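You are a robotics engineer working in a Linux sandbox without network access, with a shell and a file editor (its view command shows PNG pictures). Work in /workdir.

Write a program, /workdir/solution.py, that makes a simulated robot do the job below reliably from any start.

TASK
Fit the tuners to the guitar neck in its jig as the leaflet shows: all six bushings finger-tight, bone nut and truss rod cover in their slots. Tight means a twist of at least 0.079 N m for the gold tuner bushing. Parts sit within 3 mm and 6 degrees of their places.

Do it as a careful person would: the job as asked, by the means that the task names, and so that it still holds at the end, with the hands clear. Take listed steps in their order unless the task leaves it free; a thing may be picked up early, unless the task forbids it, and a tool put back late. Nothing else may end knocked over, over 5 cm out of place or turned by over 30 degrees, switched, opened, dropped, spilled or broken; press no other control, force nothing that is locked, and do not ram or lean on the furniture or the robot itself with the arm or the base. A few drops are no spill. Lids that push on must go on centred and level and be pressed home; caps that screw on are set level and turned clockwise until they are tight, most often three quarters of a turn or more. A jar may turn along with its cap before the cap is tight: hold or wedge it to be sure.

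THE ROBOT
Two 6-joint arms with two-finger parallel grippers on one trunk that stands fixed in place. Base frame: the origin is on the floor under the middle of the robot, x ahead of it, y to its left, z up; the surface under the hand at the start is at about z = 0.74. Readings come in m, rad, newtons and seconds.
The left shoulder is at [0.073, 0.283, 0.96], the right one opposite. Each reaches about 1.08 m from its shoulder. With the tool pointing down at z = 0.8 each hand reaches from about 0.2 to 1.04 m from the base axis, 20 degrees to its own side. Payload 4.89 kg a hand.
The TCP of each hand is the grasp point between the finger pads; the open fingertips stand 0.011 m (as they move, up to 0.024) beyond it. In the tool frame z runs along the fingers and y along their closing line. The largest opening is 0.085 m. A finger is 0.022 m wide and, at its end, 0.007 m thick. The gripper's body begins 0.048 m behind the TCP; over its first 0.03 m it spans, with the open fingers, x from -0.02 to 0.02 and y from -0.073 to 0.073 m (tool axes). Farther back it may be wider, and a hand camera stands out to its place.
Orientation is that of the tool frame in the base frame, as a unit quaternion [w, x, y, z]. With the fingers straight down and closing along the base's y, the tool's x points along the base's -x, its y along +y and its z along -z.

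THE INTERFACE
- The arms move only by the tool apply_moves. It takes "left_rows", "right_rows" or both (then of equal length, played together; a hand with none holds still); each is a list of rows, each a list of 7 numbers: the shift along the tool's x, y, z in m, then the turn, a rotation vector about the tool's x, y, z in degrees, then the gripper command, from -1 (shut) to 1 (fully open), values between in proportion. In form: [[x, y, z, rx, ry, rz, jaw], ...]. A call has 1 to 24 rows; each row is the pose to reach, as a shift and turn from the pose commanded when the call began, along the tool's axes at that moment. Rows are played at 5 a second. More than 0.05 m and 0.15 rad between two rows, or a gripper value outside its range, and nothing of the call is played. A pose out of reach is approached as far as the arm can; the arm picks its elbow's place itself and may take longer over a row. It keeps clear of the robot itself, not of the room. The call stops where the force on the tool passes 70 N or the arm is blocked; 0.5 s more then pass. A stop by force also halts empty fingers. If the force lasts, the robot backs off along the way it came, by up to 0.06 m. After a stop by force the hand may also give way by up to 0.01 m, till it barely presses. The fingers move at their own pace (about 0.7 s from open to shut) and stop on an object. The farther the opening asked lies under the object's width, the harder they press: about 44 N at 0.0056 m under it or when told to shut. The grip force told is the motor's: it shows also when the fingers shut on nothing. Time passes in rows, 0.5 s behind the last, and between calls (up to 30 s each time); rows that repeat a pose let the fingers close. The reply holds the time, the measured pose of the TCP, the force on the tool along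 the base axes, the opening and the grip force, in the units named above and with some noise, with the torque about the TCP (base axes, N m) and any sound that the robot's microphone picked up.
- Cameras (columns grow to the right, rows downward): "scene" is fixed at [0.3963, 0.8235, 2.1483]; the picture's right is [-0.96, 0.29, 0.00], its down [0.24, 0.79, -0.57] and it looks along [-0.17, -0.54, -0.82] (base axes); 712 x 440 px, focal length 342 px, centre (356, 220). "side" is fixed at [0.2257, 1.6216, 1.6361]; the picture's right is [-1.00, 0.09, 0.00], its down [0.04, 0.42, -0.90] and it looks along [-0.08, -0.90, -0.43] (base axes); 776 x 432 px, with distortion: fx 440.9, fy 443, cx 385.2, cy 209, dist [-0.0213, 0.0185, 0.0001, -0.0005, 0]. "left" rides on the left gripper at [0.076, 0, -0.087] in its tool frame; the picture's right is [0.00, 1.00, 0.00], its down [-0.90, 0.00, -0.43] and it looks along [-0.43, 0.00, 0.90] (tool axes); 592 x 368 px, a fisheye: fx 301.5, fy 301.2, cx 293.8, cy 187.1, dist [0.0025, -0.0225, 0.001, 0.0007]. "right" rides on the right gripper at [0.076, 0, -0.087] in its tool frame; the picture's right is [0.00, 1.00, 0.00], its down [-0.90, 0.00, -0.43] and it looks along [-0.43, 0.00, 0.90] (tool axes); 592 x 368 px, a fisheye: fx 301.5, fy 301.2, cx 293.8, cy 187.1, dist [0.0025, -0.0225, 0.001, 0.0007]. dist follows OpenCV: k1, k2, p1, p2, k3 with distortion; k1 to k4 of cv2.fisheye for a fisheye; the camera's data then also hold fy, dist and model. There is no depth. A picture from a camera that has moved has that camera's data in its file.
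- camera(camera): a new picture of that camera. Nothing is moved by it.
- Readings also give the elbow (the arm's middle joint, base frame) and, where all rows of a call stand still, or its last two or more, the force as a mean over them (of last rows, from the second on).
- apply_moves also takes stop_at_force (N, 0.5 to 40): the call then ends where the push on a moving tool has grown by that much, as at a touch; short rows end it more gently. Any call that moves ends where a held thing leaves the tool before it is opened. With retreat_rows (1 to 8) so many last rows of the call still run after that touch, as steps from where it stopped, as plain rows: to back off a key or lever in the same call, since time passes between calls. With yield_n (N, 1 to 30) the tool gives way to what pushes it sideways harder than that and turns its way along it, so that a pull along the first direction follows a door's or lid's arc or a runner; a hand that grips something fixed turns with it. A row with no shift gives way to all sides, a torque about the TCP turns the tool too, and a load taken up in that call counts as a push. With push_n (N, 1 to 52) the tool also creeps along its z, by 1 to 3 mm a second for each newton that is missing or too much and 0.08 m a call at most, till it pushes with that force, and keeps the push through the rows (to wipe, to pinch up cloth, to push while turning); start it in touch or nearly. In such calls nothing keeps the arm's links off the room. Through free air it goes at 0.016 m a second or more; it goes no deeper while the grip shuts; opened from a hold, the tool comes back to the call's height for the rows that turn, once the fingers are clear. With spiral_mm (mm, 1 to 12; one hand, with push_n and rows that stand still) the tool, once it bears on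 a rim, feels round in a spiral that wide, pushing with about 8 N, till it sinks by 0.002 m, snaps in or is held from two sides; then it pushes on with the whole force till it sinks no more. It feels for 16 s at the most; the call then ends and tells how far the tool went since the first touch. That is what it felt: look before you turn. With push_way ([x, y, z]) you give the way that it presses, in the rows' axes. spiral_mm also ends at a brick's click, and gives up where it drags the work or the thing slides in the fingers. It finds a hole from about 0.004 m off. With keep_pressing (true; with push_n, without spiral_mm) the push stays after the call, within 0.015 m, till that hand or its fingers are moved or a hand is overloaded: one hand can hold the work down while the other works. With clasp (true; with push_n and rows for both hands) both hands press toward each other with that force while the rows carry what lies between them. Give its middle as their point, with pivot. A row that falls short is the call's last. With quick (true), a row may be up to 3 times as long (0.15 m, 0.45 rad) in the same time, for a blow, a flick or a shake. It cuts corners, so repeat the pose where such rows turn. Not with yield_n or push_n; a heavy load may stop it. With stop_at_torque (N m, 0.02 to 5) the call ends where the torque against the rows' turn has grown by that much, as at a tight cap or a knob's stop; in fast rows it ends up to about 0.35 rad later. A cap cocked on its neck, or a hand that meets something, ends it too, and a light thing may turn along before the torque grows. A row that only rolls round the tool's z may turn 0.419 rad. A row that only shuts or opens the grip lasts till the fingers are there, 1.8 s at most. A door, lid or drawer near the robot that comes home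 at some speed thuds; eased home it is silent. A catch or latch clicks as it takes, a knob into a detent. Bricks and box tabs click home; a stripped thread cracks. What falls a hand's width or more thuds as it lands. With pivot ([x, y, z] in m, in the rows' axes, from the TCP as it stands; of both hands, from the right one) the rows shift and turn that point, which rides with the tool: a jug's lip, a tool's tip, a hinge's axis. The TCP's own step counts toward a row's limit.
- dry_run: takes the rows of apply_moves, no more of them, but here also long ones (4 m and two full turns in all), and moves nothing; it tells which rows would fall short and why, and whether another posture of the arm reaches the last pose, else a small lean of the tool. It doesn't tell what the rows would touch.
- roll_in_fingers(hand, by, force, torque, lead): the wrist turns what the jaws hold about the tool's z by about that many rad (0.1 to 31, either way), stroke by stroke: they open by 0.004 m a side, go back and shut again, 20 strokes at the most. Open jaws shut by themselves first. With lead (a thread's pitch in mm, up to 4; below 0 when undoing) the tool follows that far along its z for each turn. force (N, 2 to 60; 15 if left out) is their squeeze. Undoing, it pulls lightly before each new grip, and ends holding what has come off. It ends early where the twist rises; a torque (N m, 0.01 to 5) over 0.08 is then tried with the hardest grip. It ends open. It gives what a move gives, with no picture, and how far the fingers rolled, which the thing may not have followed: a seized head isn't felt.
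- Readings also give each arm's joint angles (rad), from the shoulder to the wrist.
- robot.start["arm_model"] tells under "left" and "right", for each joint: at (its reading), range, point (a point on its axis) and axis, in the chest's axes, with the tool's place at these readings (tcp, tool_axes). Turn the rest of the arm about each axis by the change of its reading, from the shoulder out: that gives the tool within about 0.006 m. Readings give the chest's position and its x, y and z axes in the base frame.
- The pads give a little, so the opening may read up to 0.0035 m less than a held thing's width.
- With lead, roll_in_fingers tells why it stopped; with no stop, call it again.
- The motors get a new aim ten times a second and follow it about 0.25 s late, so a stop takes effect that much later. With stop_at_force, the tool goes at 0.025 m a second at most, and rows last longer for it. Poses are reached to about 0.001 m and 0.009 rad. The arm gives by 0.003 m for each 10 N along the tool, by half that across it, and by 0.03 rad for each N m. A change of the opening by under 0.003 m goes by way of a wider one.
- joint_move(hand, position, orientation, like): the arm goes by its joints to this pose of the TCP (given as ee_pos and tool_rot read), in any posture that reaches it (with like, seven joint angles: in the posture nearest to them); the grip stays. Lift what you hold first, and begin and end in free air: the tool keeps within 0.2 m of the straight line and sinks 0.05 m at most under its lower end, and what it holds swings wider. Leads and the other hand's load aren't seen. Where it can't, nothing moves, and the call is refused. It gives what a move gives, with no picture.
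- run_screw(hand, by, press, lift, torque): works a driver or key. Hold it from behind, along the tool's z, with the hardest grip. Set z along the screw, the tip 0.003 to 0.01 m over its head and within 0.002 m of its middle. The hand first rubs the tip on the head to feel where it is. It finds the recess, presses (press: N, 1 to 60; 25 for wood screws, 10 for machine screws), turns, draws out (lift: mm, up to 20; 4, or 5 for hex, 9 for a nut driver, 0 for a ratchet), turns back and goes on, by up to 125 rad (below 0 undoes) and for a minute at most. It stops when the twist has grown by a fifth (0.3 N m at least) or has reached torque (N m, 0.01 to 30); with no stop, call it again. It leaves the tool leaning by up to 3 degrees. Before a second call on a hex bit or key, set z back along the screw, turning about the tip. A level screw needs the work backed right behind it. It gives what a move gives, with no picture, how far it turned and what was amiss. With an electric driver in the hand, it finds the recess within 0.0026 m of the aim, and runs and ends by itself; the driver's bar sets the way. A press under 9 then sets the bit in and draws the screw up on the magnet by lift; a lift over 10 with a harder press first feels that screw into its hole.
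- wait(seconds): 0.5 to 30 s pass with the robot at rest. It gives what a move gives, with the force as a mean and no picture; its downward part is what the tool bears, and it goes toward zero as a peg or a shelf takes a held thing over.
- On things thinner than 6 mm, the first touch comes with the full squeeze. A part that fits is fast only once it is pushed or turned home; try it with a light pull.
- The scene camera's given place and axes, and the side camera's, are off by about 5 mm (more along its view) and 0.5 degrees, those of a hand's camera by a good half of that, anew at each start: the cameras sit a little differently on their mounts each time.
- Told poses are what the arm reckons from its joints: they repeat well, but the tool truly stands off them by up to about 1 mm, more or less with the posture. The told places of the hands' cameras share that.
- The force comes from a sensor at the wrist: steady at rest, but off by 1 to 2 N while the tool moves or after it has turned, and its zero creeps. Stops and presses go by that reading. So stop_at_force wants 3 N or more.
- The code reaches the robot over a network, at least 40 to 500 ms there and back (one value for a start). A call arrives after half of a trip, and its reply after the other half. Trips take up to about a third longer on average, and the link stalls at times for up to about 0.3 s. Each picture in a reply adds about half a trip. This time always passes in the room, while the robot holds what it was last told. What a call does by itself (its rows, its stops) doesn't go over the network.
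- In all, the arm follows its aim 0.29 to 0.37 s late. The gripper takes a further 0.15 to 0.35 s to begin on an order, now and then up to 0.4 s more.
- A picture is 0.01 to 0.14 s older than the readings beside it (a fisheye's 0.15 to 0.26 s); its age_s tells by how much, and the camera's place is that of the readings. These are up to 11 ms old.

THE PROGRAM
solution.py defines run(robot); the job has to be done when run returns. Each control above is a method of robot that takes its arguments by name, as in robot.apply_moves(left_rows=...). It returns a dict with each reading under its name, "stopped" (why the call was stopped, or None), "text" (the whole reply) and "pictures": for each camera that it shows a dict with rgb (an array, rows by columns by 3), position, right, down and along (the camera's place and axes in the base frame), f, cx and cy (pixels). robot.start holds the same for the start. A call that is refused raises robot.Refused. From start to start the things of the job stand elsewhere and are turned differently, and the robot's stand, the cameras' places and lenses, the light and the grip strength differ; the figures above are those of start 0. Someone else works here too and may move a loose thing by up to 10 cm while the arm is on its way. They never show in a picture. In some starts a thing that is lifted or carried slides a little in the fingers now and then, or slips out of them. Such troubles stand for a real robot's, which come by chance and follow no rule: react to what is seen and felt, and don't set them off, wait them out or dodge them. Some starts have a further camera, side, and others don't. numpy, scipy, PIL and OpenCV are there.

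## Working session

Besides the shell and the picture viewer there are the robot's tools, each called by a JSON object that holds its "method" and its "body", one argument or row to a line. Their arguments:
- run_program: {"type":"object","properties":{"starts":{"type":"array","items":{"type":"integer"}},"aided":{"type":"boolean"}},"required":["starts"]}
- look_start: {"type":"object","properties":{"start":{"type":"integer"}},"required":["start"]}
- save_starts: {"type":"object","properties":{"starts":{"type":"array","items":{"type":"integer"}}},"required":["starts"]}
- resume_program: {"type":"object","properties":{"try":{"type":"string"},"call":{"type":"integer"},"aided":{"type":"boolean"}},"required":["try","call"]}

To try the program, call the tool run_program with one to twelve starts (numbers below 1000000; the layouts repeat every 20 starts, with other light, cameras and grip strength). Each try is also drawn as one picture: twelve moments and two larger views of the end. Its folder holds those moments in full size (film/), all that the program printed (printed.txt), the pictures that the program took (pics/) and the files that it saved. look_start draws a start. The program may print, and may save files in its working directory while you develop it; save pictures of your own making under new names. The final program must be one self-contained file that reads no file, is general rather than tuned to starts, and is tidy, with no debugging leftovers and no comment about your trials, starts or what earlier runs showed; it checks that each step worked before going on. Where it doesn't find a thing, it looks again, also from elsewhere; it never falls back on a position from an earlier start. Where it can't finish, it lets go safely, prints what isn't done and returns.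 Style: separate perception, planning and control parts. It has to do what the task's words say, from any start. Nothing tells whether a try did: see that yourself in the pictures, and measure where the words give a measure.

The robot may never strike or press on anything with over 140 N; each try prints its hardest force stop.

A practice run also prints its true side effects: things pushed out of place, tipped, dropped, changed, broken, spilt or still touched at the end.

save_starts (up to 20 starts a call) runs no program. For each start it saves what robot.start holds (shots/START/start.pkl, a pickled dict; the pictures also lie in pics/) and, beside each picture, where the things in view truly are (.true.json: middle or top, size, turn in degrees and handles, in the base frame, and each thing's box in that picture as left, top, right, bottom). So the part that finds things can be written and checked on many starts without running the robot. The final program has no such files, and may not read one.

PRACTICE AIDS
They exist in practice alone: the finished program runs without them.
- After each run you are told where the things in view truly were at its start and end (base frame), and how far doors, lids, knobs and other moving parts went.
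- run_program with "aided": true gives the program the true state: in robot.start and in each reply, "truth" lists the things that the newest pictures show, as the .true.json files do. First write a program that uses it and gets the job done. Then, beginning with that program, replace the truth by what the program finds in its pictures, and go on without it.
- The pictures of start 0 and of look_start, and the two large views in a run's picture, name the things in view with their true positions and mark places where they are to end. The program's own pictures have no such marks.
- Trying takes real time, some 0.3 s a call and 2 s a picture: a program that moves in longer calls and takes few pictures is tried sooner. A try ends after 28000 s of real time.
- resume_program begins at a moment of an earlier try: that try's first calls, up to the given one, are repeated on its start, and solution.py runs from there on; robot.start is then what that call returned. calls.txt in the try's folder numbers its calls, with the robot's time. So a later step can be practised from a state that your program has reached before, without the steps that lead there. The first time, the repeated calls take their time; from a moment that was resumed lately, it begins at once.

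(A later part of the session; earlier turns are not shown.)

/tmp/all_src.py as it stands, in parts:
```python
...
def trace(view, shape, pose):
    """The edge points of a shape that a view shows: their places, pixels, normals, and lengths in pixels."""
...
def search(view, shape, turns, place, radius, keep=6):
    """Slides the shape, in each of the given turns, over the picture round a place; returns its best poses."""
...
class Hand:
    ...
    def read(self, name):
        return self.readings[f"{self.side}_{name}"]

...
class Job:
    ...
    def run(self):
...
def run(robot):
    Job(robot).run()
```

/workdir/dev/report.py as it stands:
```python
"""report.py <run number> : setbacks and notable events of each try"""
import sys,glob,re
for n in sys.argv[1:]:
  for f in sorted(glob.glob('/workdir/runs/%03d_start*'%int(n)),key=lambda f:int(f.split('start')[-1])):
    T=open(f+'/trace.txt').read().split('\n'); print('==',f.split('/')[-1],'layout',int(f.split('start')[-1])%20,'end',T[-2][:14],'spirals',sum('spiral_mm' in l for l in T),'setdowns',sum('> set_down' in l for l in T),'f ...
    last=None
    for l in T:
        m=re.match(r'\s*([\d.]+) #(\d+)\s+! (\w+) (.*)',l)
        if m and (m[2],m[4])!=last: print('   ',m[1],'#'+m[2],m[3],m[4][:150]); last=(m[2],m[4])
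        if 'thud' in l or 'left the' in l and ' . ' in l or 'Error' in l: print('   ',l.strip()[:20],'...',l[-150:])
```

```bash
cd /workdir && python dev/report.py 23
```

```text
== 023_start20 layout 0 end  1267.2 #579   spirals 0 setdowns 2 finds 16 studies 21
== 023_start21 layout 1 end   129.8 #83    spirals 0 setdowns 0 finds 0 studies 0
    22.9 #16 survey the jig is not in sight
    48.2 #32 survey the jig is not in sight
    73.4 #48 survey the jig is not in sight
    125.7 #82 calibrate the right camera does not make out the headstock's rings
== 023_start24 layout 4 end  1314.1 #635   spirals 0 setdowns 1 finds 19 studies 23
    823.2 #360 pick the bushing is not where it was
    975.3 #448 pick the fingers closed to 6.9 mm at a bushing
    999.8 #463 pick the bushing has left the fingers
    1063.3 #502 pick the fingers closed to 6.9 mm at a bushing
== 023_start26 layout 6 end  1266.4 #664   spirals 0 setdowns 1 finds 15 studies 16
    47.3 #30 calibrate the right hand has no view of the place [ 0.45 -0.12  0.85]
    106.6 #68 calibrate the right camera does not make out the headstock's rings
    153.2 #102 calibrate the right camera does not make out the headstock's rings
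== 023_start28 layout 8 end  1194.6 #587   spirals 0 setdowns 1 finds 15 studies 16
    240.7 #145         . ... ool; the commanded pose is now the measured one stopped in row 1 (left hand): the held thing left the tool; the commanded pose is now the measured one
    240.7 #145 feel_in the left hand was stopped: stopped in row 1 (left hand): the held thing left the tool; the commanded pose is now the measured one
== 023_start29 layout 9 end  1565.3 #695   spirals 0 setdowns 3 finds 19 studies 29
    351.0 #178       . a ... ool; the commanded pose is now the measured one stopped in row 8 (left hand): the held thing left the tool; the commanded pose is now the measured one
    351.0 #178 insert the left hand was stopped: stopped in row 8 (left hand): the held thing left the tool; the commanded pose is now the measured one
    1457.5 #640       .  ... ool; the commanded pose is now the measured one stopped in row 2 (left hand): the held thing left the tool; the commanded pose is now the measured one
    1461.6 #642 pick the fingers closed to 0.0 mm at a cover
== 023_start30 layout 10 end    89.5 #65    spirals 0 setdowns 0 finds 0 studies 0
    19.9 #16 survey the jig is not in sight
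    41.7 #32 survey the jig is not in sight
    63.2 #48 survey the jig is not in sight
    85.2 #64 survey the jig is not in sight
== 023_start31 layout 11 end  1352.6 #662   spirals 0 setdowns 5 finds 20 studies 22
    1229.3 #593 pick the fingers closed to 6.7 mm at a cover
== 023_start32 layout 12 end  1208.3 #545   spirals 0 setdowns 0 finds 14 studies 16
== 023_start34 layout 14 end  1187.4 #591   spirals 0 setdowns 0 finds 15 studies 19
    476.9 #279       . a ... ool; the commanded pose is now the measured one stopped in row 9 (left hand): the held thing left the tool; the commanded pose is now the measured one
    476.9 #279 insert the left hand was stopped: stopped in row 9 (left hand): the held thing left the tool; the commanded pose is now the measured one
== 023_start36 layout 16 end  1526.1 #811   spirals 0 setdowns 5 finds 22 studies 31
    288.4 #172       . a ... ol; the commanded pose is now the measured one stopped in row 20 (left hand): the held thing left the tool; the commanded pose is now the measured one
    288.4 #172 insert the left hand was stopped: stopped in row 20 (left hand): the held thing left the tool; the commanded pose is now the measured one
    364.4 #218       . a ... ool; the commanded pose is now the measured one stopped in row 7 (left hand): the held thing left the tool; the commanded pose is now the measured one
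    364.4 #218 insert the left hand was stopped: stopped in row 7 (left hand): the held thing left the tool; the commanded pose is now the measured one
    488.1 #287       . a ... ol; the commanded pose is now the measured one stopped in row 13 (left hand): the held thing left the tool; the commanded pose is now the measured one
    488.1 #287 insert the left hand was stopped: stopped in row 13 (left hand): the held thing left the tool; the commanded pose is now the measured one
    641.3 #382 insert the tuner does not go into its seat
== 023_start39 layout 19 end  1310.3 #681   spirals 0 setdowns 3 finds 18 studies 28
    754.2 #355 pick the bushing is not where it was
```

```bash
cd /workdir && f=runs/023_start24/trace.txt; awk '$1>=940 && $1<=1110' $f | grep -v "plausible\|< locate\|fit_slab\|camera" | cut -c1-230 | head -120
```

```text
  941.6 #428         . apply_moves left 18 {'stop_at_force': 4} p [0.721  0.132  0.8285] F [0.7, 0.5, 0.4] o 0.0140 stopped in row 17 (left hand): the force on the tool changed by as much as was asked; the commanded pose now lies 
  941.6 #428       < feel_in  = True cpu 0.0
  941.6 #428       > let_go 0.0198
  943.3 #429         . apply_moves left 2  p [0.721  0.132  0.8285] F [0.1, 0.0, -0.2] o 0.0196 
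  945.1 #430         . apply_moves left 5  p [0.7207 0.132  0.8632] F [0.1, 0.3, -0.6] o 0.0196 
  945.1 #430       > inspect bushing, [4], left
  947.4 #431         . apply_moves left 7 {'quick': True} p [0.7212 0.1162 0.8788] F [-0.6, 1.2, 0.3] o 0.0196 
  949.7 #432         . apply_moves left 2  p [0.7212 0.1162 0.8787] F [-0.5, 1.2, 0.1] o 0.0848 
  952.7 #434         . apply_moves left 9 {'quick': True} p [0.7354 0.1342 0.8784] F [-0.5, -1.3, -0.3] o 0.0848 
  952.7 #435         > measure_jig left, [V, V]
  952.7 #435           jig P([0.6997 0.0936 0.7729] yaw 89.9 tilt 0.0)
  952.7 #435       < inspect  = [P([0.7211 0.1323 0.7981] yaw 106.9 tilt 1.6)] cpu 0.2
  952.7 #435         off 4 [0.1211 0.6437 0.1724] deg 17.1 tilt 1.6 seat [0.7208 0.1316 0.8034] TRUTH ['gold tuner bushing [0.721 0.132 0.804] yaw 47.0 tilt 0']
  952.7 #435   CHECKPOINT 435 {'tuner': (6, 0), 'bushing': (5, 4), 'nut': (0, 0), 'cover': (0, 0)}
  952.7 #435   CHECKPOINT 435 {'tuner': (6, 0), 'bushing': (5, 5), 'nut': (0, 0), 'cover': (0, 0)}
  952.7 #435   > fetch bushing
  952.7 #435     > find bushing
  955.6 #436       . apply_moves left 8 {'quick': True} p [0.8201 0.279  0.8217] F [0.3, 0.5, 0.4] o 0.0848 
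  958.0 #438       . apply_moves left 6 {'quick': True} p [0.8674 0.2798 0.8207] F [-0.2, 0.5, -0.6] o 0.0848 
  960.5 #440       . apply_moves left 6 {'quick': True} p [0.8294 0.2999 0.8221] F [0.2, -1.3, 0.0] o 0.0848 
  960.5 #441       > study [V, V, V], [0.8165 0.2929 0.747 ]
  960.5 #441          Lead(bushing P([0.8123 0.2936 0.7432] yaw 100.7 tilt 46.0) s0.22 bushing)
  960.5 #441     < find  = Lead(bushing P([0.8123 0.2936 0.7432] yaw 100.7 tilt 46.0) s0.22 bushing) cpu 0.6
  960.5 #441       middle [0.8161 0.2929 0.747 ] TRUTH ['gold tuner bushing [0.817 0.293 0.747] yaw -86.0 tilt 47']
  960.5 #441     < plan_handling _, [left, right], Lead(bushing P([0.8123 0.2936 0.7432] yaw 100.7 tilt 46.0) s0.22 bushing), [] = [Grasp(left bushing held [16.4429  0.     22.8205] z[-0.99 -0.   -0.12] w11.8 o16.8 c10.71), P([0.6
  960.5 #441     > pick Grasp(left bushing held [16.4429  0.     22.8205] z[-0.99 -0.   -0.12] w11.8 o16.8 c10.71), Lead(bushing P([0.8123 0.2936 0.7432] yaw 100.7 tilt 46.0) s0.22 bushing)
  964.8 #442       . apply_moves left 11 {'quick': True} p [0.793  0.3058 0.7993] F [-0.7, 0.1, 0.7] o 0.0164 
  966.5 #444       . apply_moves left 3  p [0.8013 0.3019 0.7848] F [0.0, -0.1, 0.1] o 0.0164 
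  969.4 #445       . apply_moves left 10 {'stop_at_force': 5} p [0.8117 0.2968 0.7715] F [0.1, -0.1, 0.4] o 0.0164 
  971.3 #446       . apply_moves left 2  p [0.8115 0.2973 0.7755] F [-2.1, 0.9, 7.2] o 0.0069 
  971.3 #446       > let_go 0.0168
  973.4 #447         . apply_moves left 2  p [0.8115 0.2973 0.7756] F [0.2, 0.0, -0.5] o 0.0168 
  975.3 #448         . apply_moves left 5  p [0.7919 0.306  0.7987] F [0.0, -0.1, -0.3] o 0.0168 
  975.3 #448     ! pick the fingers closed to 6.9 mm at a bushing
  975.3 #448   ! fetch the fingers closed to 6.9 mm at a bushing
  975.3 #448   CHECKPOINT 448 {'tuner': (6, 0), 'bushing': (5, 5), 'nut': (0, 0), 'cover': (0, 0)}
  975.3 #448   > fetch bushing
  975.3 #448     > find bushing
  977.8 #449       . apply_moves left 8 {'quick': True} p [0.8146 0.289  0.8386] F [0.1, 1.4, 0.1] o 0.0168 
  979.9 #450       . apply_moves left 2  p [0.8146 0.2891 0.8386] F [0.0, 1.1, -0.3] o 0.0853 
  982.3 #452       . apply_moves left 6 {'quick': True} p [0.8645 0.2806 0.8409] F [0.3, 0.6, -0.9] o 0.0853 
  984.7 #454       . apply_moves left 6 {'quick': True} p [0.8211 0.2918 0.8381] F [0.6, -1.1, -0.2] o 0.0853 
  984.7 #455       > study [V, V, V], [0.8161 0.2929 0.747 ]
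  984.7 #455          Lead(bushing P([0.8129 0.293  0.7433] yaw 94.6 tilt 46.0) s0.22 bushing)
  984.7 #455     < find  = Lead(bushing P([0.8129 0.293  0.7433] yaw 94.6 tilt 46.0) s0.22 bushing) cpu 0.6
  984.7 #455       middle [0.8167 0.2921 0.7471] TRUTH ['gold tuner bushing [0.818 0.292 0.747] yaw -87.0 tilt 47']
  984.7 #455     < plan_handling _, [left, right], Lead(bushing P([0.8129 0.293  0.7433] yaw 94.6 tilt 46.0) s0.22 bushing), [P([0.8114 0.2971 0.7711] yaw -35.2 tilt 142.0)] = [Grasp(left bushing held [-16.4388   0.      22.8537] 
  984.7 #455     > pick Grasp(left bushing held [-16.4388   0.      22.8537] z[ 0.99 -0.   -0.12] w11.8 o16.8 c11.15), Lead(bushing P([0.8129 0.293  0.7433] yaw 94.6 tilt 46.0) s0.22 bushing)
  989.5 #456       . apply_moves left 14 {'quick': True} p [0.7953 0.3091 0.7987] F [-0.6, -1.3, -1.2] o 0.0168 
  991.3 #458       . apply_moves left 3  p [0.8048 0.3035 0.7851] F [-0.4, -1.8, -1.2] o 0.0168 
  992.5 #459       . apply_moves left 2  p [0.8048 0.3035 0.785 ] F [-0.3, -1.5, -1.4] o 0.0168 
  993.8 #460       . apply_moves left 2  p [0.8046 0.3023 0.7844] F [-0.4, -1.6, -1.2] o 0.0168 
  996.7 #461       . apply_moves left 10 {'stop_at_force': 5} p [0.8133 0.2968 0.7711] F [-0.5, 0.2, -0.3] o 0.0168 
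  998.4 #462       . apply_moves left 2  p [0.8133 0.297  0.7718] F [-0.2, -0.4, 2.5] o 0.0125 
  999.8 #463       . apply_moves left 9 {'stop_at_force': 4} p [0.8138 0.2979 0.7769] F [-1.3, 2.4, 5.3] o 0.0000 stopped in row 4 (left hand): the force on the tool changed by as much as was asked; the commanded pose now lies on 
  999.8 #463     ! pick the bushing has left the fingers
  999.8 #463   ! fetch the bushing has left the fingers
  999.8 #463   CHECKPOINT 463 {'tuner': (6, 0), 'bushing': (5, 5), 'nut': (0, 0), 'cover': (0, 0)}
  999.8 #463   > recover Grasp(left bushing held [-16.4388   0.      22.8537] z[ 0.99 -0.   -0.12] w11.8 o16.8 c11.15)
  999.8 #463     > let_go 0.0198
 1001.9 #464       . apply_moves left 2  p [0.8136 0.2981 0.7768] F [0.3, -0.3, -0.1] o 0.0200 
 1003.8 #465       . apply_moves left 5  p [0.7957 0.3088 0.8016] F [0.2, -0.3, 0.2] o 0.0200 
 1003.8 #465     > look_round [0.817  0.293  0.7528]
 1007.5 #466       . apply_moves left 14 {'quick': True} p [0.8076 0.2917 0.9534] F [1.0, 1.5, 0.3] o 0.0200 
 1009.0 #467       . apply_moves left 3 {'quick': True} p [0.8086 0.2908 0.9648] F [0.8, 1.8, 0.1] o 0.0200 
 1011.3 #468       . apply_moves left 2  p [0.8086 0.2908 0.9647] F [0.7, 1.4, 0.5] o 0.0853 
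 1013.2 #470       . apply_moves left 4 {'quick': True} p [0.7616 0.2988 0.9378] F [0.7, 1.0, 1.2] o 0.0853 
 1013.2 #471   CHECKPOINT 471 {'tuner': (6, 0), 'bushing': (5, 5), 'nut': (0, 0), 'cover': (0, 0)}
 1013.2 #471   > fetch bushing
 1013.2 #471     > find bushing
 1016.8 #472       . apply_moves left 10 {'quick': True} p [0.5104 0.0769 0.822 ] F [1.1, 3.3, 1.7] o 0.0853 
 1019.2 #474       . apply_moves left 6 {'quick': True} p [0.5548 0.057  0.8218] F [0.9, 2.1, 1.1] o 0.0853 
 1021.6 #476       . apply_moves left 6 {'quick': True} p [0.5285 0.0911 0.8217] F [0.8, 0.8, 1.0] o 0.0853 
 1021.6 #477       > study [V, V, V], [0.5143 0.0908 0.747 ]
 1025.5 #478       . apply_moves left 10 {'quick': True} p [0.5166 0.3077 0.8363] F [0.6, 2.4, 1.7] o 0.0853 
 1027.8 #480       . apply_moves left 6 {'quick': True} p [0.5646 0.3068 0.8353] F [0.6, 1.8, 0.7] o 0.0853 
 1030.2 #482       . apply_moves left 6 {'quick': True} p [0.5281 0.3283 0.8364] F [0.2, 0.2, 1.0] o 0.0853 
 1030.2 #483       > study [V, V, V], [0.5143 0.3221 0.761 ]
 1030.2 #483          Lead(nut P([0.5136 0.3231 0.754 ] yaw 0.0 tilt 0.0) s0.25 nut)
 1034.2 #484       . apply_moves left 12 {'quick': True} p [ 0.5526 -0.0768  0.8578] F [1.0, 3.9, 1.7] o 0.0853 
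 1036.5 #486       . apply_moves left 6 {'quick': True} p [ 0.5932 -0.1014  0.8582] F [0.7, 2.4, 1.0] o 0.0853 
 1039.0 #488       . apply_moves left 6 {'quick': True} p [ 0.5722 -0.0643  0.8589] F [1.0, 0.8, 1.3] o 0.0853 
 1039.0 #489       > study [V, V, V], [ 0.5578 -0.0621  0.7841]
 1043.0 #490       . apply_moves left 13 {'quick': True} p [0.8216 0.2762 0.8221] F [0.3, 2.7, 2.1] o 0.0853 
 1045.3 #492       . apply_moves left 6 {'quick': True} p [0.8697 0.2783 0.821 ] F [0.5, 2.0, 0.6] o 0.0853 
 1047.7 #494       . apply_moves left 6 {'quick': True} p [0.8316 0.2972 0.8217] F [0.5, 0.4, 0.4] o 0.0853 
 1047.7 #495       > study [V, V, V], [0.8182 0.2905 0.747 ]
 1047.7 #495          Lead(bushing P([0.8135 0.2915 0.7432] yaw 35.3 tilt 46.0) s0.24 bushing)
 1047.7 #495     < find  = Lead(bushing P([0.8135 0.2915 0.7432] yaw 35.3 tilt 46.0) s0.24 bushing) cpu 1.9
 1047.7 #495       middle [0.8173 0.2903 0.747 ] TRUTH ['gold tuner bushing [0.818 0.29  0.747] yaw -92.0 tilt 47']
 1047.7 #495     < plan_handling _, [left, right], Lead(bushing P([0.8135 0.2915 0.7432] yaw 35.3 tilt 46.0) s0.24 bushing), [P([0.8114 0.2971 0.7711] yaw -35.2 tilt 142.0)] = [Grasp(left bushing held [-16.4458   0.      22.796 ] 
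 1047.7 #495     > pick Grasp(left bushing held [-16.4458   0.      22.796 ] z[ 0.99  0.   -0.12] w11.8 o16.8 c10.88), Lead(bushing P([0.8135 0.2915 0.7432] yaw 35.3 tilt 46.0) s0.24 bushing)
 1052.9 #496       . apply_moves left 16 {'quick': True} p [0.7945 0.3043 0.799 ] F [0.2, -0.1, 0.5] o 0.0168 
 1054.7 #498       . apply_moves left 3  p [0.8048 0.2985 0.785 ] F [0.3, -0.2, 0.1] o 0.0168 
 1057.5 #499       . apply_moves left 10 {'stop_at_force': 5} p [0.8134 0.294  0.7712] F [-0.2, 0.1, 0.6] o 0.0168 
 1059.2 #500       . apply_moves left 2  p [0.8133 0.2948 0.7758] F [-2.0, 1.2, 7.3] o 0.0069 
 1059.2 #500       > let_go 0.0168
 1061.3 #501         . apply_moves left 2  p [0.8133 0.2948 0.7759] F [-0.4, -0.1, 0.3] o 0.0168 
 1063.3 #502         . apply_moves left 5  p [0.7952 0.304  0.7983] F [-0.1, -0.2, -0.4] o 0.0168 
 1063.3 #502     ! pick the fingers closed to 6.9 mm at a bushing
 1063.3 #502   ! fetch the fingers closed to 6.9 mm at a bushing
 1063.3 #502   CHECKPOINT 502 {'tuner': (6, 0), 'bushing': (5, 5), 'nut': (0, 0), 'cover': (0, 0)}
 1063.3 #502   > fetch bushing
 1063.3 #502     > find bushing
 1066.8 #503       . apply_moves left 13 {'quick': True} p [0.8094 0.291  0.8365] F [-0.1, 1.6, 1.1] o 0.0168 
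 1068.8 #504       . apply_moves left 6 {'quick': True} p [0.8155 0.2862 0.8388] F [0.5, 3.0, 1.8] o 0.0168 
 1071.1 #505       . apply_moves left 2  p [0.8155 0.2862 0.8389] F [0.3, 2.6, 1.8] o 0.0853 
 1073.6 #507       . apply_moves left 6 {'quick': True} p [0.8654 0.2778 0.8411] F [0.2, 1.6, 0.4] o 0.0853 
 1075.9 #509       . apply_moves left 6 {'quick': True} p [0.822  0.289  0.8387] F [0.7, 0.6, 0.6] o 0.0853 
 1075.9 #510       > study [V, V, V], [0.8173 0.2903 0.747 ]
 1075.9 #510          Lead(bushing P([0.8189 0.2897 0.7463] yaw 91.5 tilt 90.8) s0.24 bushing)
 1075.9 #510     < find  = Lead(bushing P([0.8189 0.2897 0.7463] yaw 91.5 tilt 90.8) s0.24 bushing) cpu 0.6
 1075.9 #510       middle [0.8241 0.2878 0.7462] TRUTH ['gold tuner bushing [0.824 0.288 0.747] yaw -111.0 tilt 94']
 1075.9 #510     < plan_handling _, [left, right], Lead(bushing P([0.8189 0.2897 0.7463] yaw 91.5 tilt 90.8) s0.24 bushing), [P([0.8114 0.2971 0.7711] yaw -35.2 tilt 142.0), P([0.8139 0.2937 0.7712] yaw 144.0 tilt 142.3)] = [Grasp
 1075.9 #510     > pick Grasp(left bushing held [16.4992 -0.     21.7543] z[-1.    0.    0.01] w11.8 o23.8 c8.17), Lead(bushing P([0.8189 0.2897 0.7463] yaw 91.5 tilt 90.8) s0.24 bushing)
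 1079.7 #511       . apply_moves left 9 {'quick': True} p [0.8371 0.2927 0.802 ] F [0.8, 2.2, 1.4] o 0.0244 
 1081.5 #513       . apply_moves left 3  p [0.8367 0.2893 0.7849] F [0.5, 2.3, 1.2] o 0.0244 
 1082.8 #514       . apply_moves left 2  p [0.8368 0.2892 0.7849] F [0.4, 2.3, 1.3] o 0.0244 
 1084.1 #515       . apply_moves left 2  p [0.8361 0.2902 0.7854] F [0.2, 2.3, 1.0] o 0.0244 
 1086.9 #516       . apply_moves left 10 {'stop_at_force': 5} p [0.8353 0.2881 0.7677] F [0.0, -0.2, 0.1] o 0.0244 
```

```bash
cd /workdir && f=runs/023_start29/trace.txt; awk '$1>=1430 && $1<=1510' $f | grep -v "plausible\|< locate\|fit_slab\|camera" | cut -c1-250 | head -60; echo; f=runs/023_start31/trace.txt; awk '$1>=1200 && $1<=1290' $f | grep -v "plausible\|< locate\|fit_slab\|camera" | cut -c1-250 | head -60
```

```text
 1430.9 #624       . apply_moves left 2  p [0.6404 0.1075 0.8477] F [0.7, -1.7, 0.7] o 0.0851 
 1433.7 #626       . apply_moves left 6 {'quick': True} p [0.6866 0.0873 0.8312] F [1.4, -3.2, 1.2] o 0.0851 
 1436.5 #628       . apply_moves left 6 {'quick': True} p [0.6434 0.1146 0.848 ] F [2.8, -5.0, 1.6] o 0.0851 
 1436.5 #629       > study [V, V, V], [0.6387 0.1121 0.7581]
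 1436.5 #629          Lead(cover P([0.6406 0.1113 0.7512] yaw -43.2 tilt 5.4) s1.00 cover)
 1436.5 #629     < find  = Lead(cover P([0.6406 0.1113 0.7512] yaw -43.2 tilt 5.4) s1.00 cover) cpu 0.5
 1436.5 #629       middle [0.6402 0.1111 0.7562] TRUTH ['cream truss rod cover [0.641 0.111 0.755] yaw 137.0 tilt 0']
 1436.5 #629     < plan_handling _, [left, right], Lead(cover P([0.6406 0.1113 0.7512] yaw -43.2 tilt 5.4) s1.00 cover), [] = [Grasp(left cover held [-0.1435 -0.     28.8028] z[ 0.02 -0.   -1.  ] w24.0 o36.0 c0.22), None] cpu 0.1
 1436.5 #629     > measure_jig left
 1440.6 #630       . apply_moves left 10 {'quick': True} p [ 0.6509 -0.0729  0.8703] F [1.1, -1.3, 0.0] o 0.0851 
 1443.4 #632       . apply_moves left 6 {'quick': True} p [ 0.6922 -0.0904  0.8682] F [1.3, -2.4, 0.7] o 0.0851 
 1446.2 #634       . apply_moves left 6 {'quick': True} p [ 0.6658 -0.053   0.8699] F [2.1, -5.3, 1.5] o 0.0851 
 1446.2 #635       jig P([ 0.6497 -0.0566  0.774 ] yaw 90.2 tilt 0.0)
 1446.2 #635     > pick Grasp(left cover held [-0.1435 -0.     28.8028] z[ 0.02 -0.   -1.  ] w24.0 o36.0 c0.22), Lead(cover P([0.6406 0.1113 0.7512] yaw -43.2 tilt 5.4) s1.00 cover)
 1450.3 #636       . apply_moves left 9 {'quick': True} p [0.6366 0.108  0.8148] F [1.4, -2.5, 0.7] o 0.0361 
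 1452.5 #638       . apply_moves left 3  p [0.6373 0.1085 0.7973] F [1.0, -2.5, 0.9] o 0.0361 
 1455.6 #639       . apply_moves left 10 {'stop_at_force': 5} p [0.6385 0.1097 0.7803] F [0.2, -0.4, 0.4] o 0.0361 
 1457.5 #640       . apply_moves left 2  p [0.6386 0.11   0.7794] F [-0.1, -0.3, -0.2] o 0.0000 stopped in row 2 (left hand): the held thing left the tool; the commanded pose is now the measured one stopped in row 2 (left hand): the held thing left t
 1457.5 #640       > let_go 0.0360
 1459.6 #641         . apply_moves left 2  p [0.6386 0.1101 0.7793] F [-0.1, -0.1, 0.0] o 0.0361 
 1461.6 #642         . apply_moves left 5  p [0.6364 0.1077 0.8147] F [0.2, 0.0, -0.5] o 0.0361 
 1461.6 #642     ! pick the fingers closed to 0.0 mm at a cover
 1461.6 #642   ! fetch the fingers closed to 0.0 mm at a cover
 1461.6 #642   CHECKPOINT 642 {'tuner': (6, 0), 'bushing': (6, 6), 'nut': (1, 1), 'cover': (0, 0)}
 1461.6 #642   > fetch cover
 1461.6 #642     > find cover
 1464.1 #643       . apply_moves left 7 {'quick': True} p [0.6442 0.0946 0.83  ] F [0.3, 0.7, -0.5] o 0.0361 
 1466.3 #644       . apply_moves left 2  p [0.6441 0.0946 0.83  ] F [0.2, 0.8, -0.3] o 0.0851 
 1469.2 #646       . apply_moves left 6 {'quick': True} p [0.6882 0.0864 0.8284] F [0.0, -0.7, 0.5] o 0.0851 
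 1472.0 #648       . apply_moves left 6 {'quick': True} p [0.6554 0.1178 0.8295] F [1.8, -2.6, 0.7] o 0.0851 
 1472.0 #649       > study [V, V, V], [0.6402 0.1111 0.7562]
 1472.0 #649       > look_round [0.6402 0.1111 0.7562]
 1475.2 #650         . apply_moves left 6 {'quick': True} p [0.6346 0.114  0.9629] F [0.2, -0.8, -0.3] o 0.0851 
 1477.6 #652         . apply_moves left 4 {'quick': True} p [0.5934 0.1366 0.9362] F [0.6, -1.1, 0.3] o 0.0851 
 1480.7 #654       . apply_moves left 6 {'quick': True} p [0.6979 0.1281 0.8305] F [0.4, 0.1, 0.0] o 0.0851 
 1483.5 #656       . apply_moves left 6 {'quick': True} p [0.7427 0.1226 0.8294] F [0.3, -0.7, -0.1] o 0.0851 
 1486.2 #658       . apply_moves left 6 {'quick': True} p [0.7073 0.1517 0.831 ] F [1.7, -3.0, 0.4] o 0.0851 
 1486.2 #659       > study [V, V, V], [0.6927 0.1436 0.757 ]
 1486.2 #659          Lead(cover P([0.6913 0.1439 0.7502] yaw 145.6 tilt 0.0) s0.36 cover)
 1486.2 #659     < find  = Lead(cover P([0.6913 0.1439 0.7502] yaw 145.6 tilt 0.0) s0.36 cover) cpu 1.2
 1486.2 #659       middle [0.6913 0.1439 0.7552] TRUTH ['cream truss rod cover [0.691 0.144 0.755] yaw -34.0 tilt 0']
 1486.2 #659     < plan_handling _, [left, right], Lead(cover P([0.6913 0.1439 0.7502] yaw 145.6 tilt 0.0) s0.36 cover), [P([0.6386 0.1098 0.7799] yaw 136.4 tilt 174.8)] = [Grasp(left cover held [-0.0001  0.     28.8041] z[ 0.  0. -1.] w24.0 o36.0 c-
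 1486.2 #659     > measure_jig left
 1490.9 #660       . apply_moves left 13 {'quick': True} p [ 0.65   -0.0728  0.8697] F [0.2, 1.2, -0.3] o 0.0851 
 1493.7 #662       . apply_moves left 6 {'quick': True} p [ 0.6918 -0.0904  0.8679] F [-0.1, -0.1, 0.0] o 0.0851 
 1496.5 #664       . apply_moves left 6 {'quick': True} p [ 0.6664 -0.0534  0.8702] F [1.1, -2.3, 0.4] o 0.0851 
 1496.5 #665       jig P([ 0.6496 -0.0565  0.7737] yaw 90.2 tilt 0.0)
 1496.5 #665     > pick Grasp(left cover held [-0.0001  0.     28.8041] z[ 0.  0. -1.] w24.0 o36.0 c-0.16), Lead(cover P([0.6913 0.1439 0.7502] yaw 145.6 tilt 0.0) s0.36 cover)
 1500.2 #666       . apply_moves left 8 {'quick': True} p [0.6914 0.144  0.8143] F [0.3, -0.3, 0.7] o 0.0363 
 1502.3 #668       . apply_moves left 3  p [0.6909 0.1434 0.7964] F [-0.5, -0.1, 0.6] o 0.0363 
 1505.3 #669       . apply_moves left 10 {'stop_at_force': 5} p [0.6913 0.1434 0.7787] F [0.1, -0.1, -0.4] o 0.0363 
 1507.3 #670       . apply_moves left 2  p [0.6914 0.1434 0.7788] F [0.5, 0.2, -0.6] o 0.0240 

 1201.1 #574       . apply_moves left 9 {'quick': True} p [0.6916 0.2092 0.8496] F [-3.4, 0.1, -0.7] o 0.0504 
 1202.9 #575       . apply_moves left 2  p [0.6916 0.2092 0.8496] F [-3.2, 0.0, -0.6] o 0.0852 
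 1205.1 #577       . apply_moves left 6 {'quick': True} p [0.7396 0.1945 0.8326] F [-0.9, 0.0, -0.2] o 0.0852 
 1207.3 #579       . apply_moves left 6 {'quick': True} p [0.6926 0.2124 0.8498] F [-0.5, -1.2, -2.3] o 0.0852 
 1207.3 #580       > study [V, V, V], [0.6905 0.2112 0.7567]
 1207.3 #580          Lead(cover P([0.6903 0.2112 0.7515] yaw 80.9 tilt 3.6) s1.00 cover)
 1207.3 #580     < find  = Lead(cover P([0.6903 0.2112 0.7515] yaw 80.9 tilt 3.6) s1.00 cover) cpu 0.4
 1207.3 #580       middle [0.69   0.2112 0.7565] TRUTH ['cream truss rod cover [0.69  0.211 0.755] yaw -99.0 tilt 0']
 1207.3 #580     < plan_handling _, [left, right], Lead(cover P([0.6903 0.2112 0.7515] yaw 80.9 tilt 3.6) s1.00 cover), [] = [Grasp(left cover held [-0.0394  0.     28.804 ] z[ 0.01 -0.   -1.  ] w24.0 o36.0 c0.22), None] cpu 0.1
 1207.3 #580     > measure_jig left
 1210.8 #581       . apply_moves left 10 {'quick': True} p [0.7023 0.0301 0.8736] F [-3.5, 0.8, -0.7] o 0.0852 
 1213.0 #583       . apply_moves left 6 {'quick': True} p [0.7443 0.0166 0.8721] F [-1.2, 0.2, 0.0] o 0.0852 
 1215.2 #585       . apply_moves left 6 {'quick': True} p [0.7133 0.0475 0.8734] F [-0.9, -0.8, -2.6] o 0.0852 
 1215.2 #586       jig P([0.7001 0.0434 0.7741] yaw 90.2 tilt 0.0)
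 1215.2 #586     > pick Grasp(left cover held [-0.0394  0.     28.804 ] z[ 0.01 -0.   -1.  ] w24.0 o36.0 c0.22), Lead(cover P([0.6903 0.2112 0.7515] yaw 80.9 tilt 3.6) s1.00 cover)
 1218.5 #587       . apply_moves left 9 {'quick': True} p [0.686  0.2118 0.8153] F [1.8, -0.6, -0.9] o 0.0360 
 1220.1 #589       . apply_moves left 3  p [0.6872 0.2118 0.7975] F [1.6, -0.4, -1.4] o 0.0360 
 1222.9 #590       . apply_moves left 10 {'stop_at_force': 5} p [0.6882 0.212  0.781 ] F [0.3, -0.2, 0.6] o 0.0360 
 1224.7 #591       . apply_moves left 2  p [0.6911 0.2115 0.7872] F [3.6, -0.9, 12.1] o 0.0067 
 1224.7 #591       > let_go 0.0360
 1227.5 #592         . apply_moves left 2  p [0.6917 0.2116 0.7903] F [0.2, -0.3, -0.1] o 0.0360 
 1229.3 #593         . apply_moves left 5  p [0.6865 0.2122 0.8154] F [0.3, -0.2, -0.3] o 0.0360 
 1229.3 #593     ! pick the fingers closed to 6.7 mm at a cover
 1229.3 #593   ! fetch the fingers closed to 6.7 mm at a cover
 1229.3 #593   CHECKPOINT 593 {'tuner': (6, 0), 'bushing': (6, 6), 'nut': (1, 1), 'cover': (0, 0)}
 1229.3 #593   > fetch cover
 1229.3 #593     > find cover
 1233.1 #594       . apply_moves left 15 {'quick': True} p [0.6943 0.1986 0.8329] F [-5.4, 1.1, 0.6] o 0.0360 
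 1235.5 #595       . apply_moves left 2  p [0.6945 0.1979 0.833 ] F [-5.2, 0.7, 0.3] o 0.0852 
 1237.7 #597       . apply_moves left 6 {'quick': True} p [0.7399 0.1943 0.833 ] F [-2.8, 0.5, 1.2] o 0.0852 
 1239.9 #599       . apply_moves left 6 {'quick': True} p [0.7019 0.218  0.8338] F [-2.1, -0.4, -1.1] o 0.0852 
 1239.9 #600       > study [V, V, V], [0.69   0.2112 0.7565]
 1239.9 #600          Lead(cover P([0.6814 0.2111 0.7521] yaw -99.6 tilt 35.0) s1.00 cover)
 1239.9 #600     < find  = Lead(cover P([0.6814 0.2111 0.7521] yaw -99.6 tilt 35.0) s1.00 cover) cpu 0.4
 1239.9 #600       middle [0.6842 0.2106 0.7562] TRUTH ['cream truss rod cover [0.684 0.211 0.756] yaw -99.0 tilt 34']
 1239.9 #600     < plan_handling _, [left, right], Lead(cover P([0.6814 0.2111 0.7521] yaw -99.6 tilt 35.0) s1.00 cover), [P([0.6887 0.2119 0.7802] yaw -98.5 tilt 176.4)] = [Grasp(left cover held [ 1.6232  0.     27.1275] z[-0.22 -0.   -0.98] w38.0 o
 1239.9 #600     > pick Grasp(left cover held [ 1.6232  0.     27.1275] z[-0.22 -0.   -0.98] w38.0 o50.0 c1.98), Lead(cover P([0.6814 0.2111 0.7521] yaw -99.6 tilt 35.0) s1.00 cover)
 1243.6 #601       . apply_moves left 9 {'quick': True} p [0.7061 0.2073 0.8088] F [-0.7, 0.7, 2.7] o 0.0504 
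 1245.2 #603       . apply_moves left 3  p [0.7002 0.2086 0.7932] F [-1.0, 1.0, 3.0] o 0.0504 
 1246.4 #604       . apply_moves left 2  p [0.7    0.2082 0.7923] F [-1.0, 0.7, 3.0] o 0.0504 
 1249.2 #605       . apply_moves left 10 {'stop_at_force': 5} p [0.6934 0.2087 0.777 ] F [-0.2, 0.3, 0.3] o 0.0504 
 1251.6 #606       . apply_moves left 2  p [0.6934 0.2087 0.777 ] F [-0.3, 0.2, 0.1] o 0.0379 
 1254.2 #607       . apply_moves left 9 {'stop_at_force': 4} p [0.693  0.2096 0.7919] F [0.0, 0.0, -0.8] o 0.0379 
 1254.2 #607     > set_down Grasp(left cover held [ 1.6232  0.     27.1275] z[-0.22 -0.   -0.98] w38.0 o50.0 c1.98), P([0.6854 0.2131 0.7768] yaw -18.3 tilt 165.0)
 1257.8 #608       . apply_moves left 14  p [0.6854 0.2131 0.7966] F [-2.7, 0.0, -2.3] o 0.0379 
 1261.5 #609       . apply_moves left 15 {'stop_at_force': 4.0} p [0.6855 0.2131 0.7778] F [0.2, -0.7, 0.7] o 0.0379 stopped in row 15 (left hand): the force on the tool changed by as much as was asked; the commanded pose now lies on the row's line, 
 1261.5 #609       > let_go 0.0500
 1263.1 #610         . apply_moves left 2  p [0.6855 0.2131 0.7778] F [0.3, -0.7, 0.5] o 0.0504 
 1264.9 #611         . apply_moves left 5  p [0.6768 0.2159 0.8111] F [0.3, -0.3, -0.3] o 0.0504 
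 1264.9 #611   CHECKPOINT 611 {'tuner': (6, 0), 'bushing': (6, 6), 'nut': (1, 1), 'cover': (0, 0)}
 1264.9 #611   > fetch cover
 1264.9 #611     > find cover
 1267.3 #612       . apply_moves left 8 {'quick': True} p [0.6911 0.2094 0.849 ] F [-1.7, 0.5, 0.0] o 0.0504 
 1269.1 #613       . apply_moves left 2  p [0.6911 0.2094 0.849 ] F [-2.2, 0.4, 0.3] o 0.0852 
 1271.3 #615       . apply_moves left 6 {'quick': True} p [0.7406 0.1946 0.8325] F [0.8, 0.1, 0.8] o 0.0852 
 1273.5 #617       . apply_moves left 6 {'quick': True} p [0.692  0.2124 0.8495] F [1.2, -0.6, -1.5] o 0.0852 
 1273.5 #618       > study [V, V, V], [0.6906 0.2115 0.7562]
 1273.5 #618          Lead(cover P([0.6907 0.2112 0.7515] yaw 69.1 tilt 2.7) s1.00 cover)
 1273.5 #618     < find  = Lead(cover P([0.6907 0.2112 0.7515] yaw 69.1 tilt 2.7) s1.00 cover) cpu 0.4
 1273.5 #618       middle [0.6905 0.2112 0.7565] TRUTH ['cream truss rod cover [0.69  0.211 0.755] yaw -111.0 tilt 0']
```

```bash
cd /workdir && cat > dev/finds.py <<'E'
"""finds.py run... : error of each found part against the truth"""
import sys,glob,re,numpy as np
rows={}
for n in sys.argv[1:]:
  for f in sorted(glob.glob('/workdir/runs/%03d_start*'%int(n))):
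    T=open(f+'/trace.txt').read().split('\n')
    for a,b in zip(T,T[1:]):
        m=re.search(r'< find  = Lead\((\w+) P\(\[.*?\] yaw ([-\d.]+) tilt ([\d.]+)',a)
        k=re.search(r"middle \[(.*?)\] TRUTH \['.*? \[(.*?)\] yaw ([-\d.]+) tilt (\d+)",b)
        if m and k:
            e=(np.array(k[1].split(),float)-np.array(k[2].split(),float))*1000
            rows.setdefault((m[1],int(k[4])//10*10),[]).append((*e,float(m[3])-float(k[4]),f.split('start')[-1],a.split()[1]))
        elif m: print('no truth',f,a[:120])
for k,v in sorted(rows.items()):
    E=np.array([x[:4] for x in v],float); print(k,len(v),'mean',E.mean(0).round(1),'sd',E.std(0).round(1))
    for x,e in zip(v,E):
        if abs(e[3])>2.5 or abs(e[2]-np.median(E[:,2]))>1: print('     ',x[4:],e.round(1))
E
python dev/finds.py 23
```

```text
('bushing', 0) 58 mean [-0.1  0.   0.5  0. ] sd [0.4 0.4 0.1 0. ]
('bushing', 40) 8 mean [-0.4  0.   0.  -1. ] sd [0.5 0.3 0.  0. ]
('bushing', 90) 4 mean [-0.2  0.  -0.3 -0.1] sd [0.5 0.2 0.5 2. ]
      ('24', '#510') [ 0.1 -0.2 -0.8 -3.2]
('bushing', 100) 6 mean [-0.1  0.1  0.4  0.1] sd [0.3 0.5 0.6 1.8]
      ('20', '#310') [-0.5 -0.8 -1.  -3.5]
('bushing', 180) 1 mean [-0.1 -0.4  0.6  0. ] sd [0. 0. 0. 0.]
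('cover', 0) 14 mean [ 0.1 -0.1  0.7  1.2] sd [0.4 0.4 0.6 2. ]
      ('26', '#608') [0.3 0.2 1.6 4. ]
      ('29', '#629') [-0.8  0.1  1.2  5.4]
      ('31', '#580') [0.  0.2 1.5 3.6]
      ('31', '#618') [0.5 0.2 1.5 2.7]
('cover', 10) 1 mean [-0.9  0.3  1.1 -0.9] sd [0. 0. 0. 0.]
('cover', 30) 1 mean [ 0.2 -0.4  0.2  1. ] sd [0. 0. 0. 0.]
('nut', 0) 10 mean [ 0.1 -0.   0.4  0.3] sd [0.4 0.2 0.2 1. ]
      ('26', '#569') [-0.2  0.   1.1  3.2]
('tuner', 0) 60 mean [-0.   0.   0.4  0.4] sd [0.5 0.4 0.5 0.6]
      ('26', '#161') [-0.5 -0.6  1.6  1.8]
      ('26', '#196') [0.3 0.2 1.1 1.1]
      ('26', '#271') [ 0.  -0.5  1.7  1.5]
      ('26', '#321') [0.  0.4 1.4 1.2]
      ('28', '#55') [0.8 0.2 1.2 0.8]
      ('28', '#84') [-0.1 -0.5  1.4  0.5]
      ('31', '#89') [-0.6  0.5  1.3  0.6]
      ('39', '#55') [0.1 0.8 1.1 0.5]
('tuner', 20) 1 mean [0.1 0.9 0.5 0.1] sd [0. 0. 0. 0.]
('tuner', 90) 9 mean [ 0.3  0.1  0.3 -0.3] sd [0.6 0.5 0.4 0.7]
```

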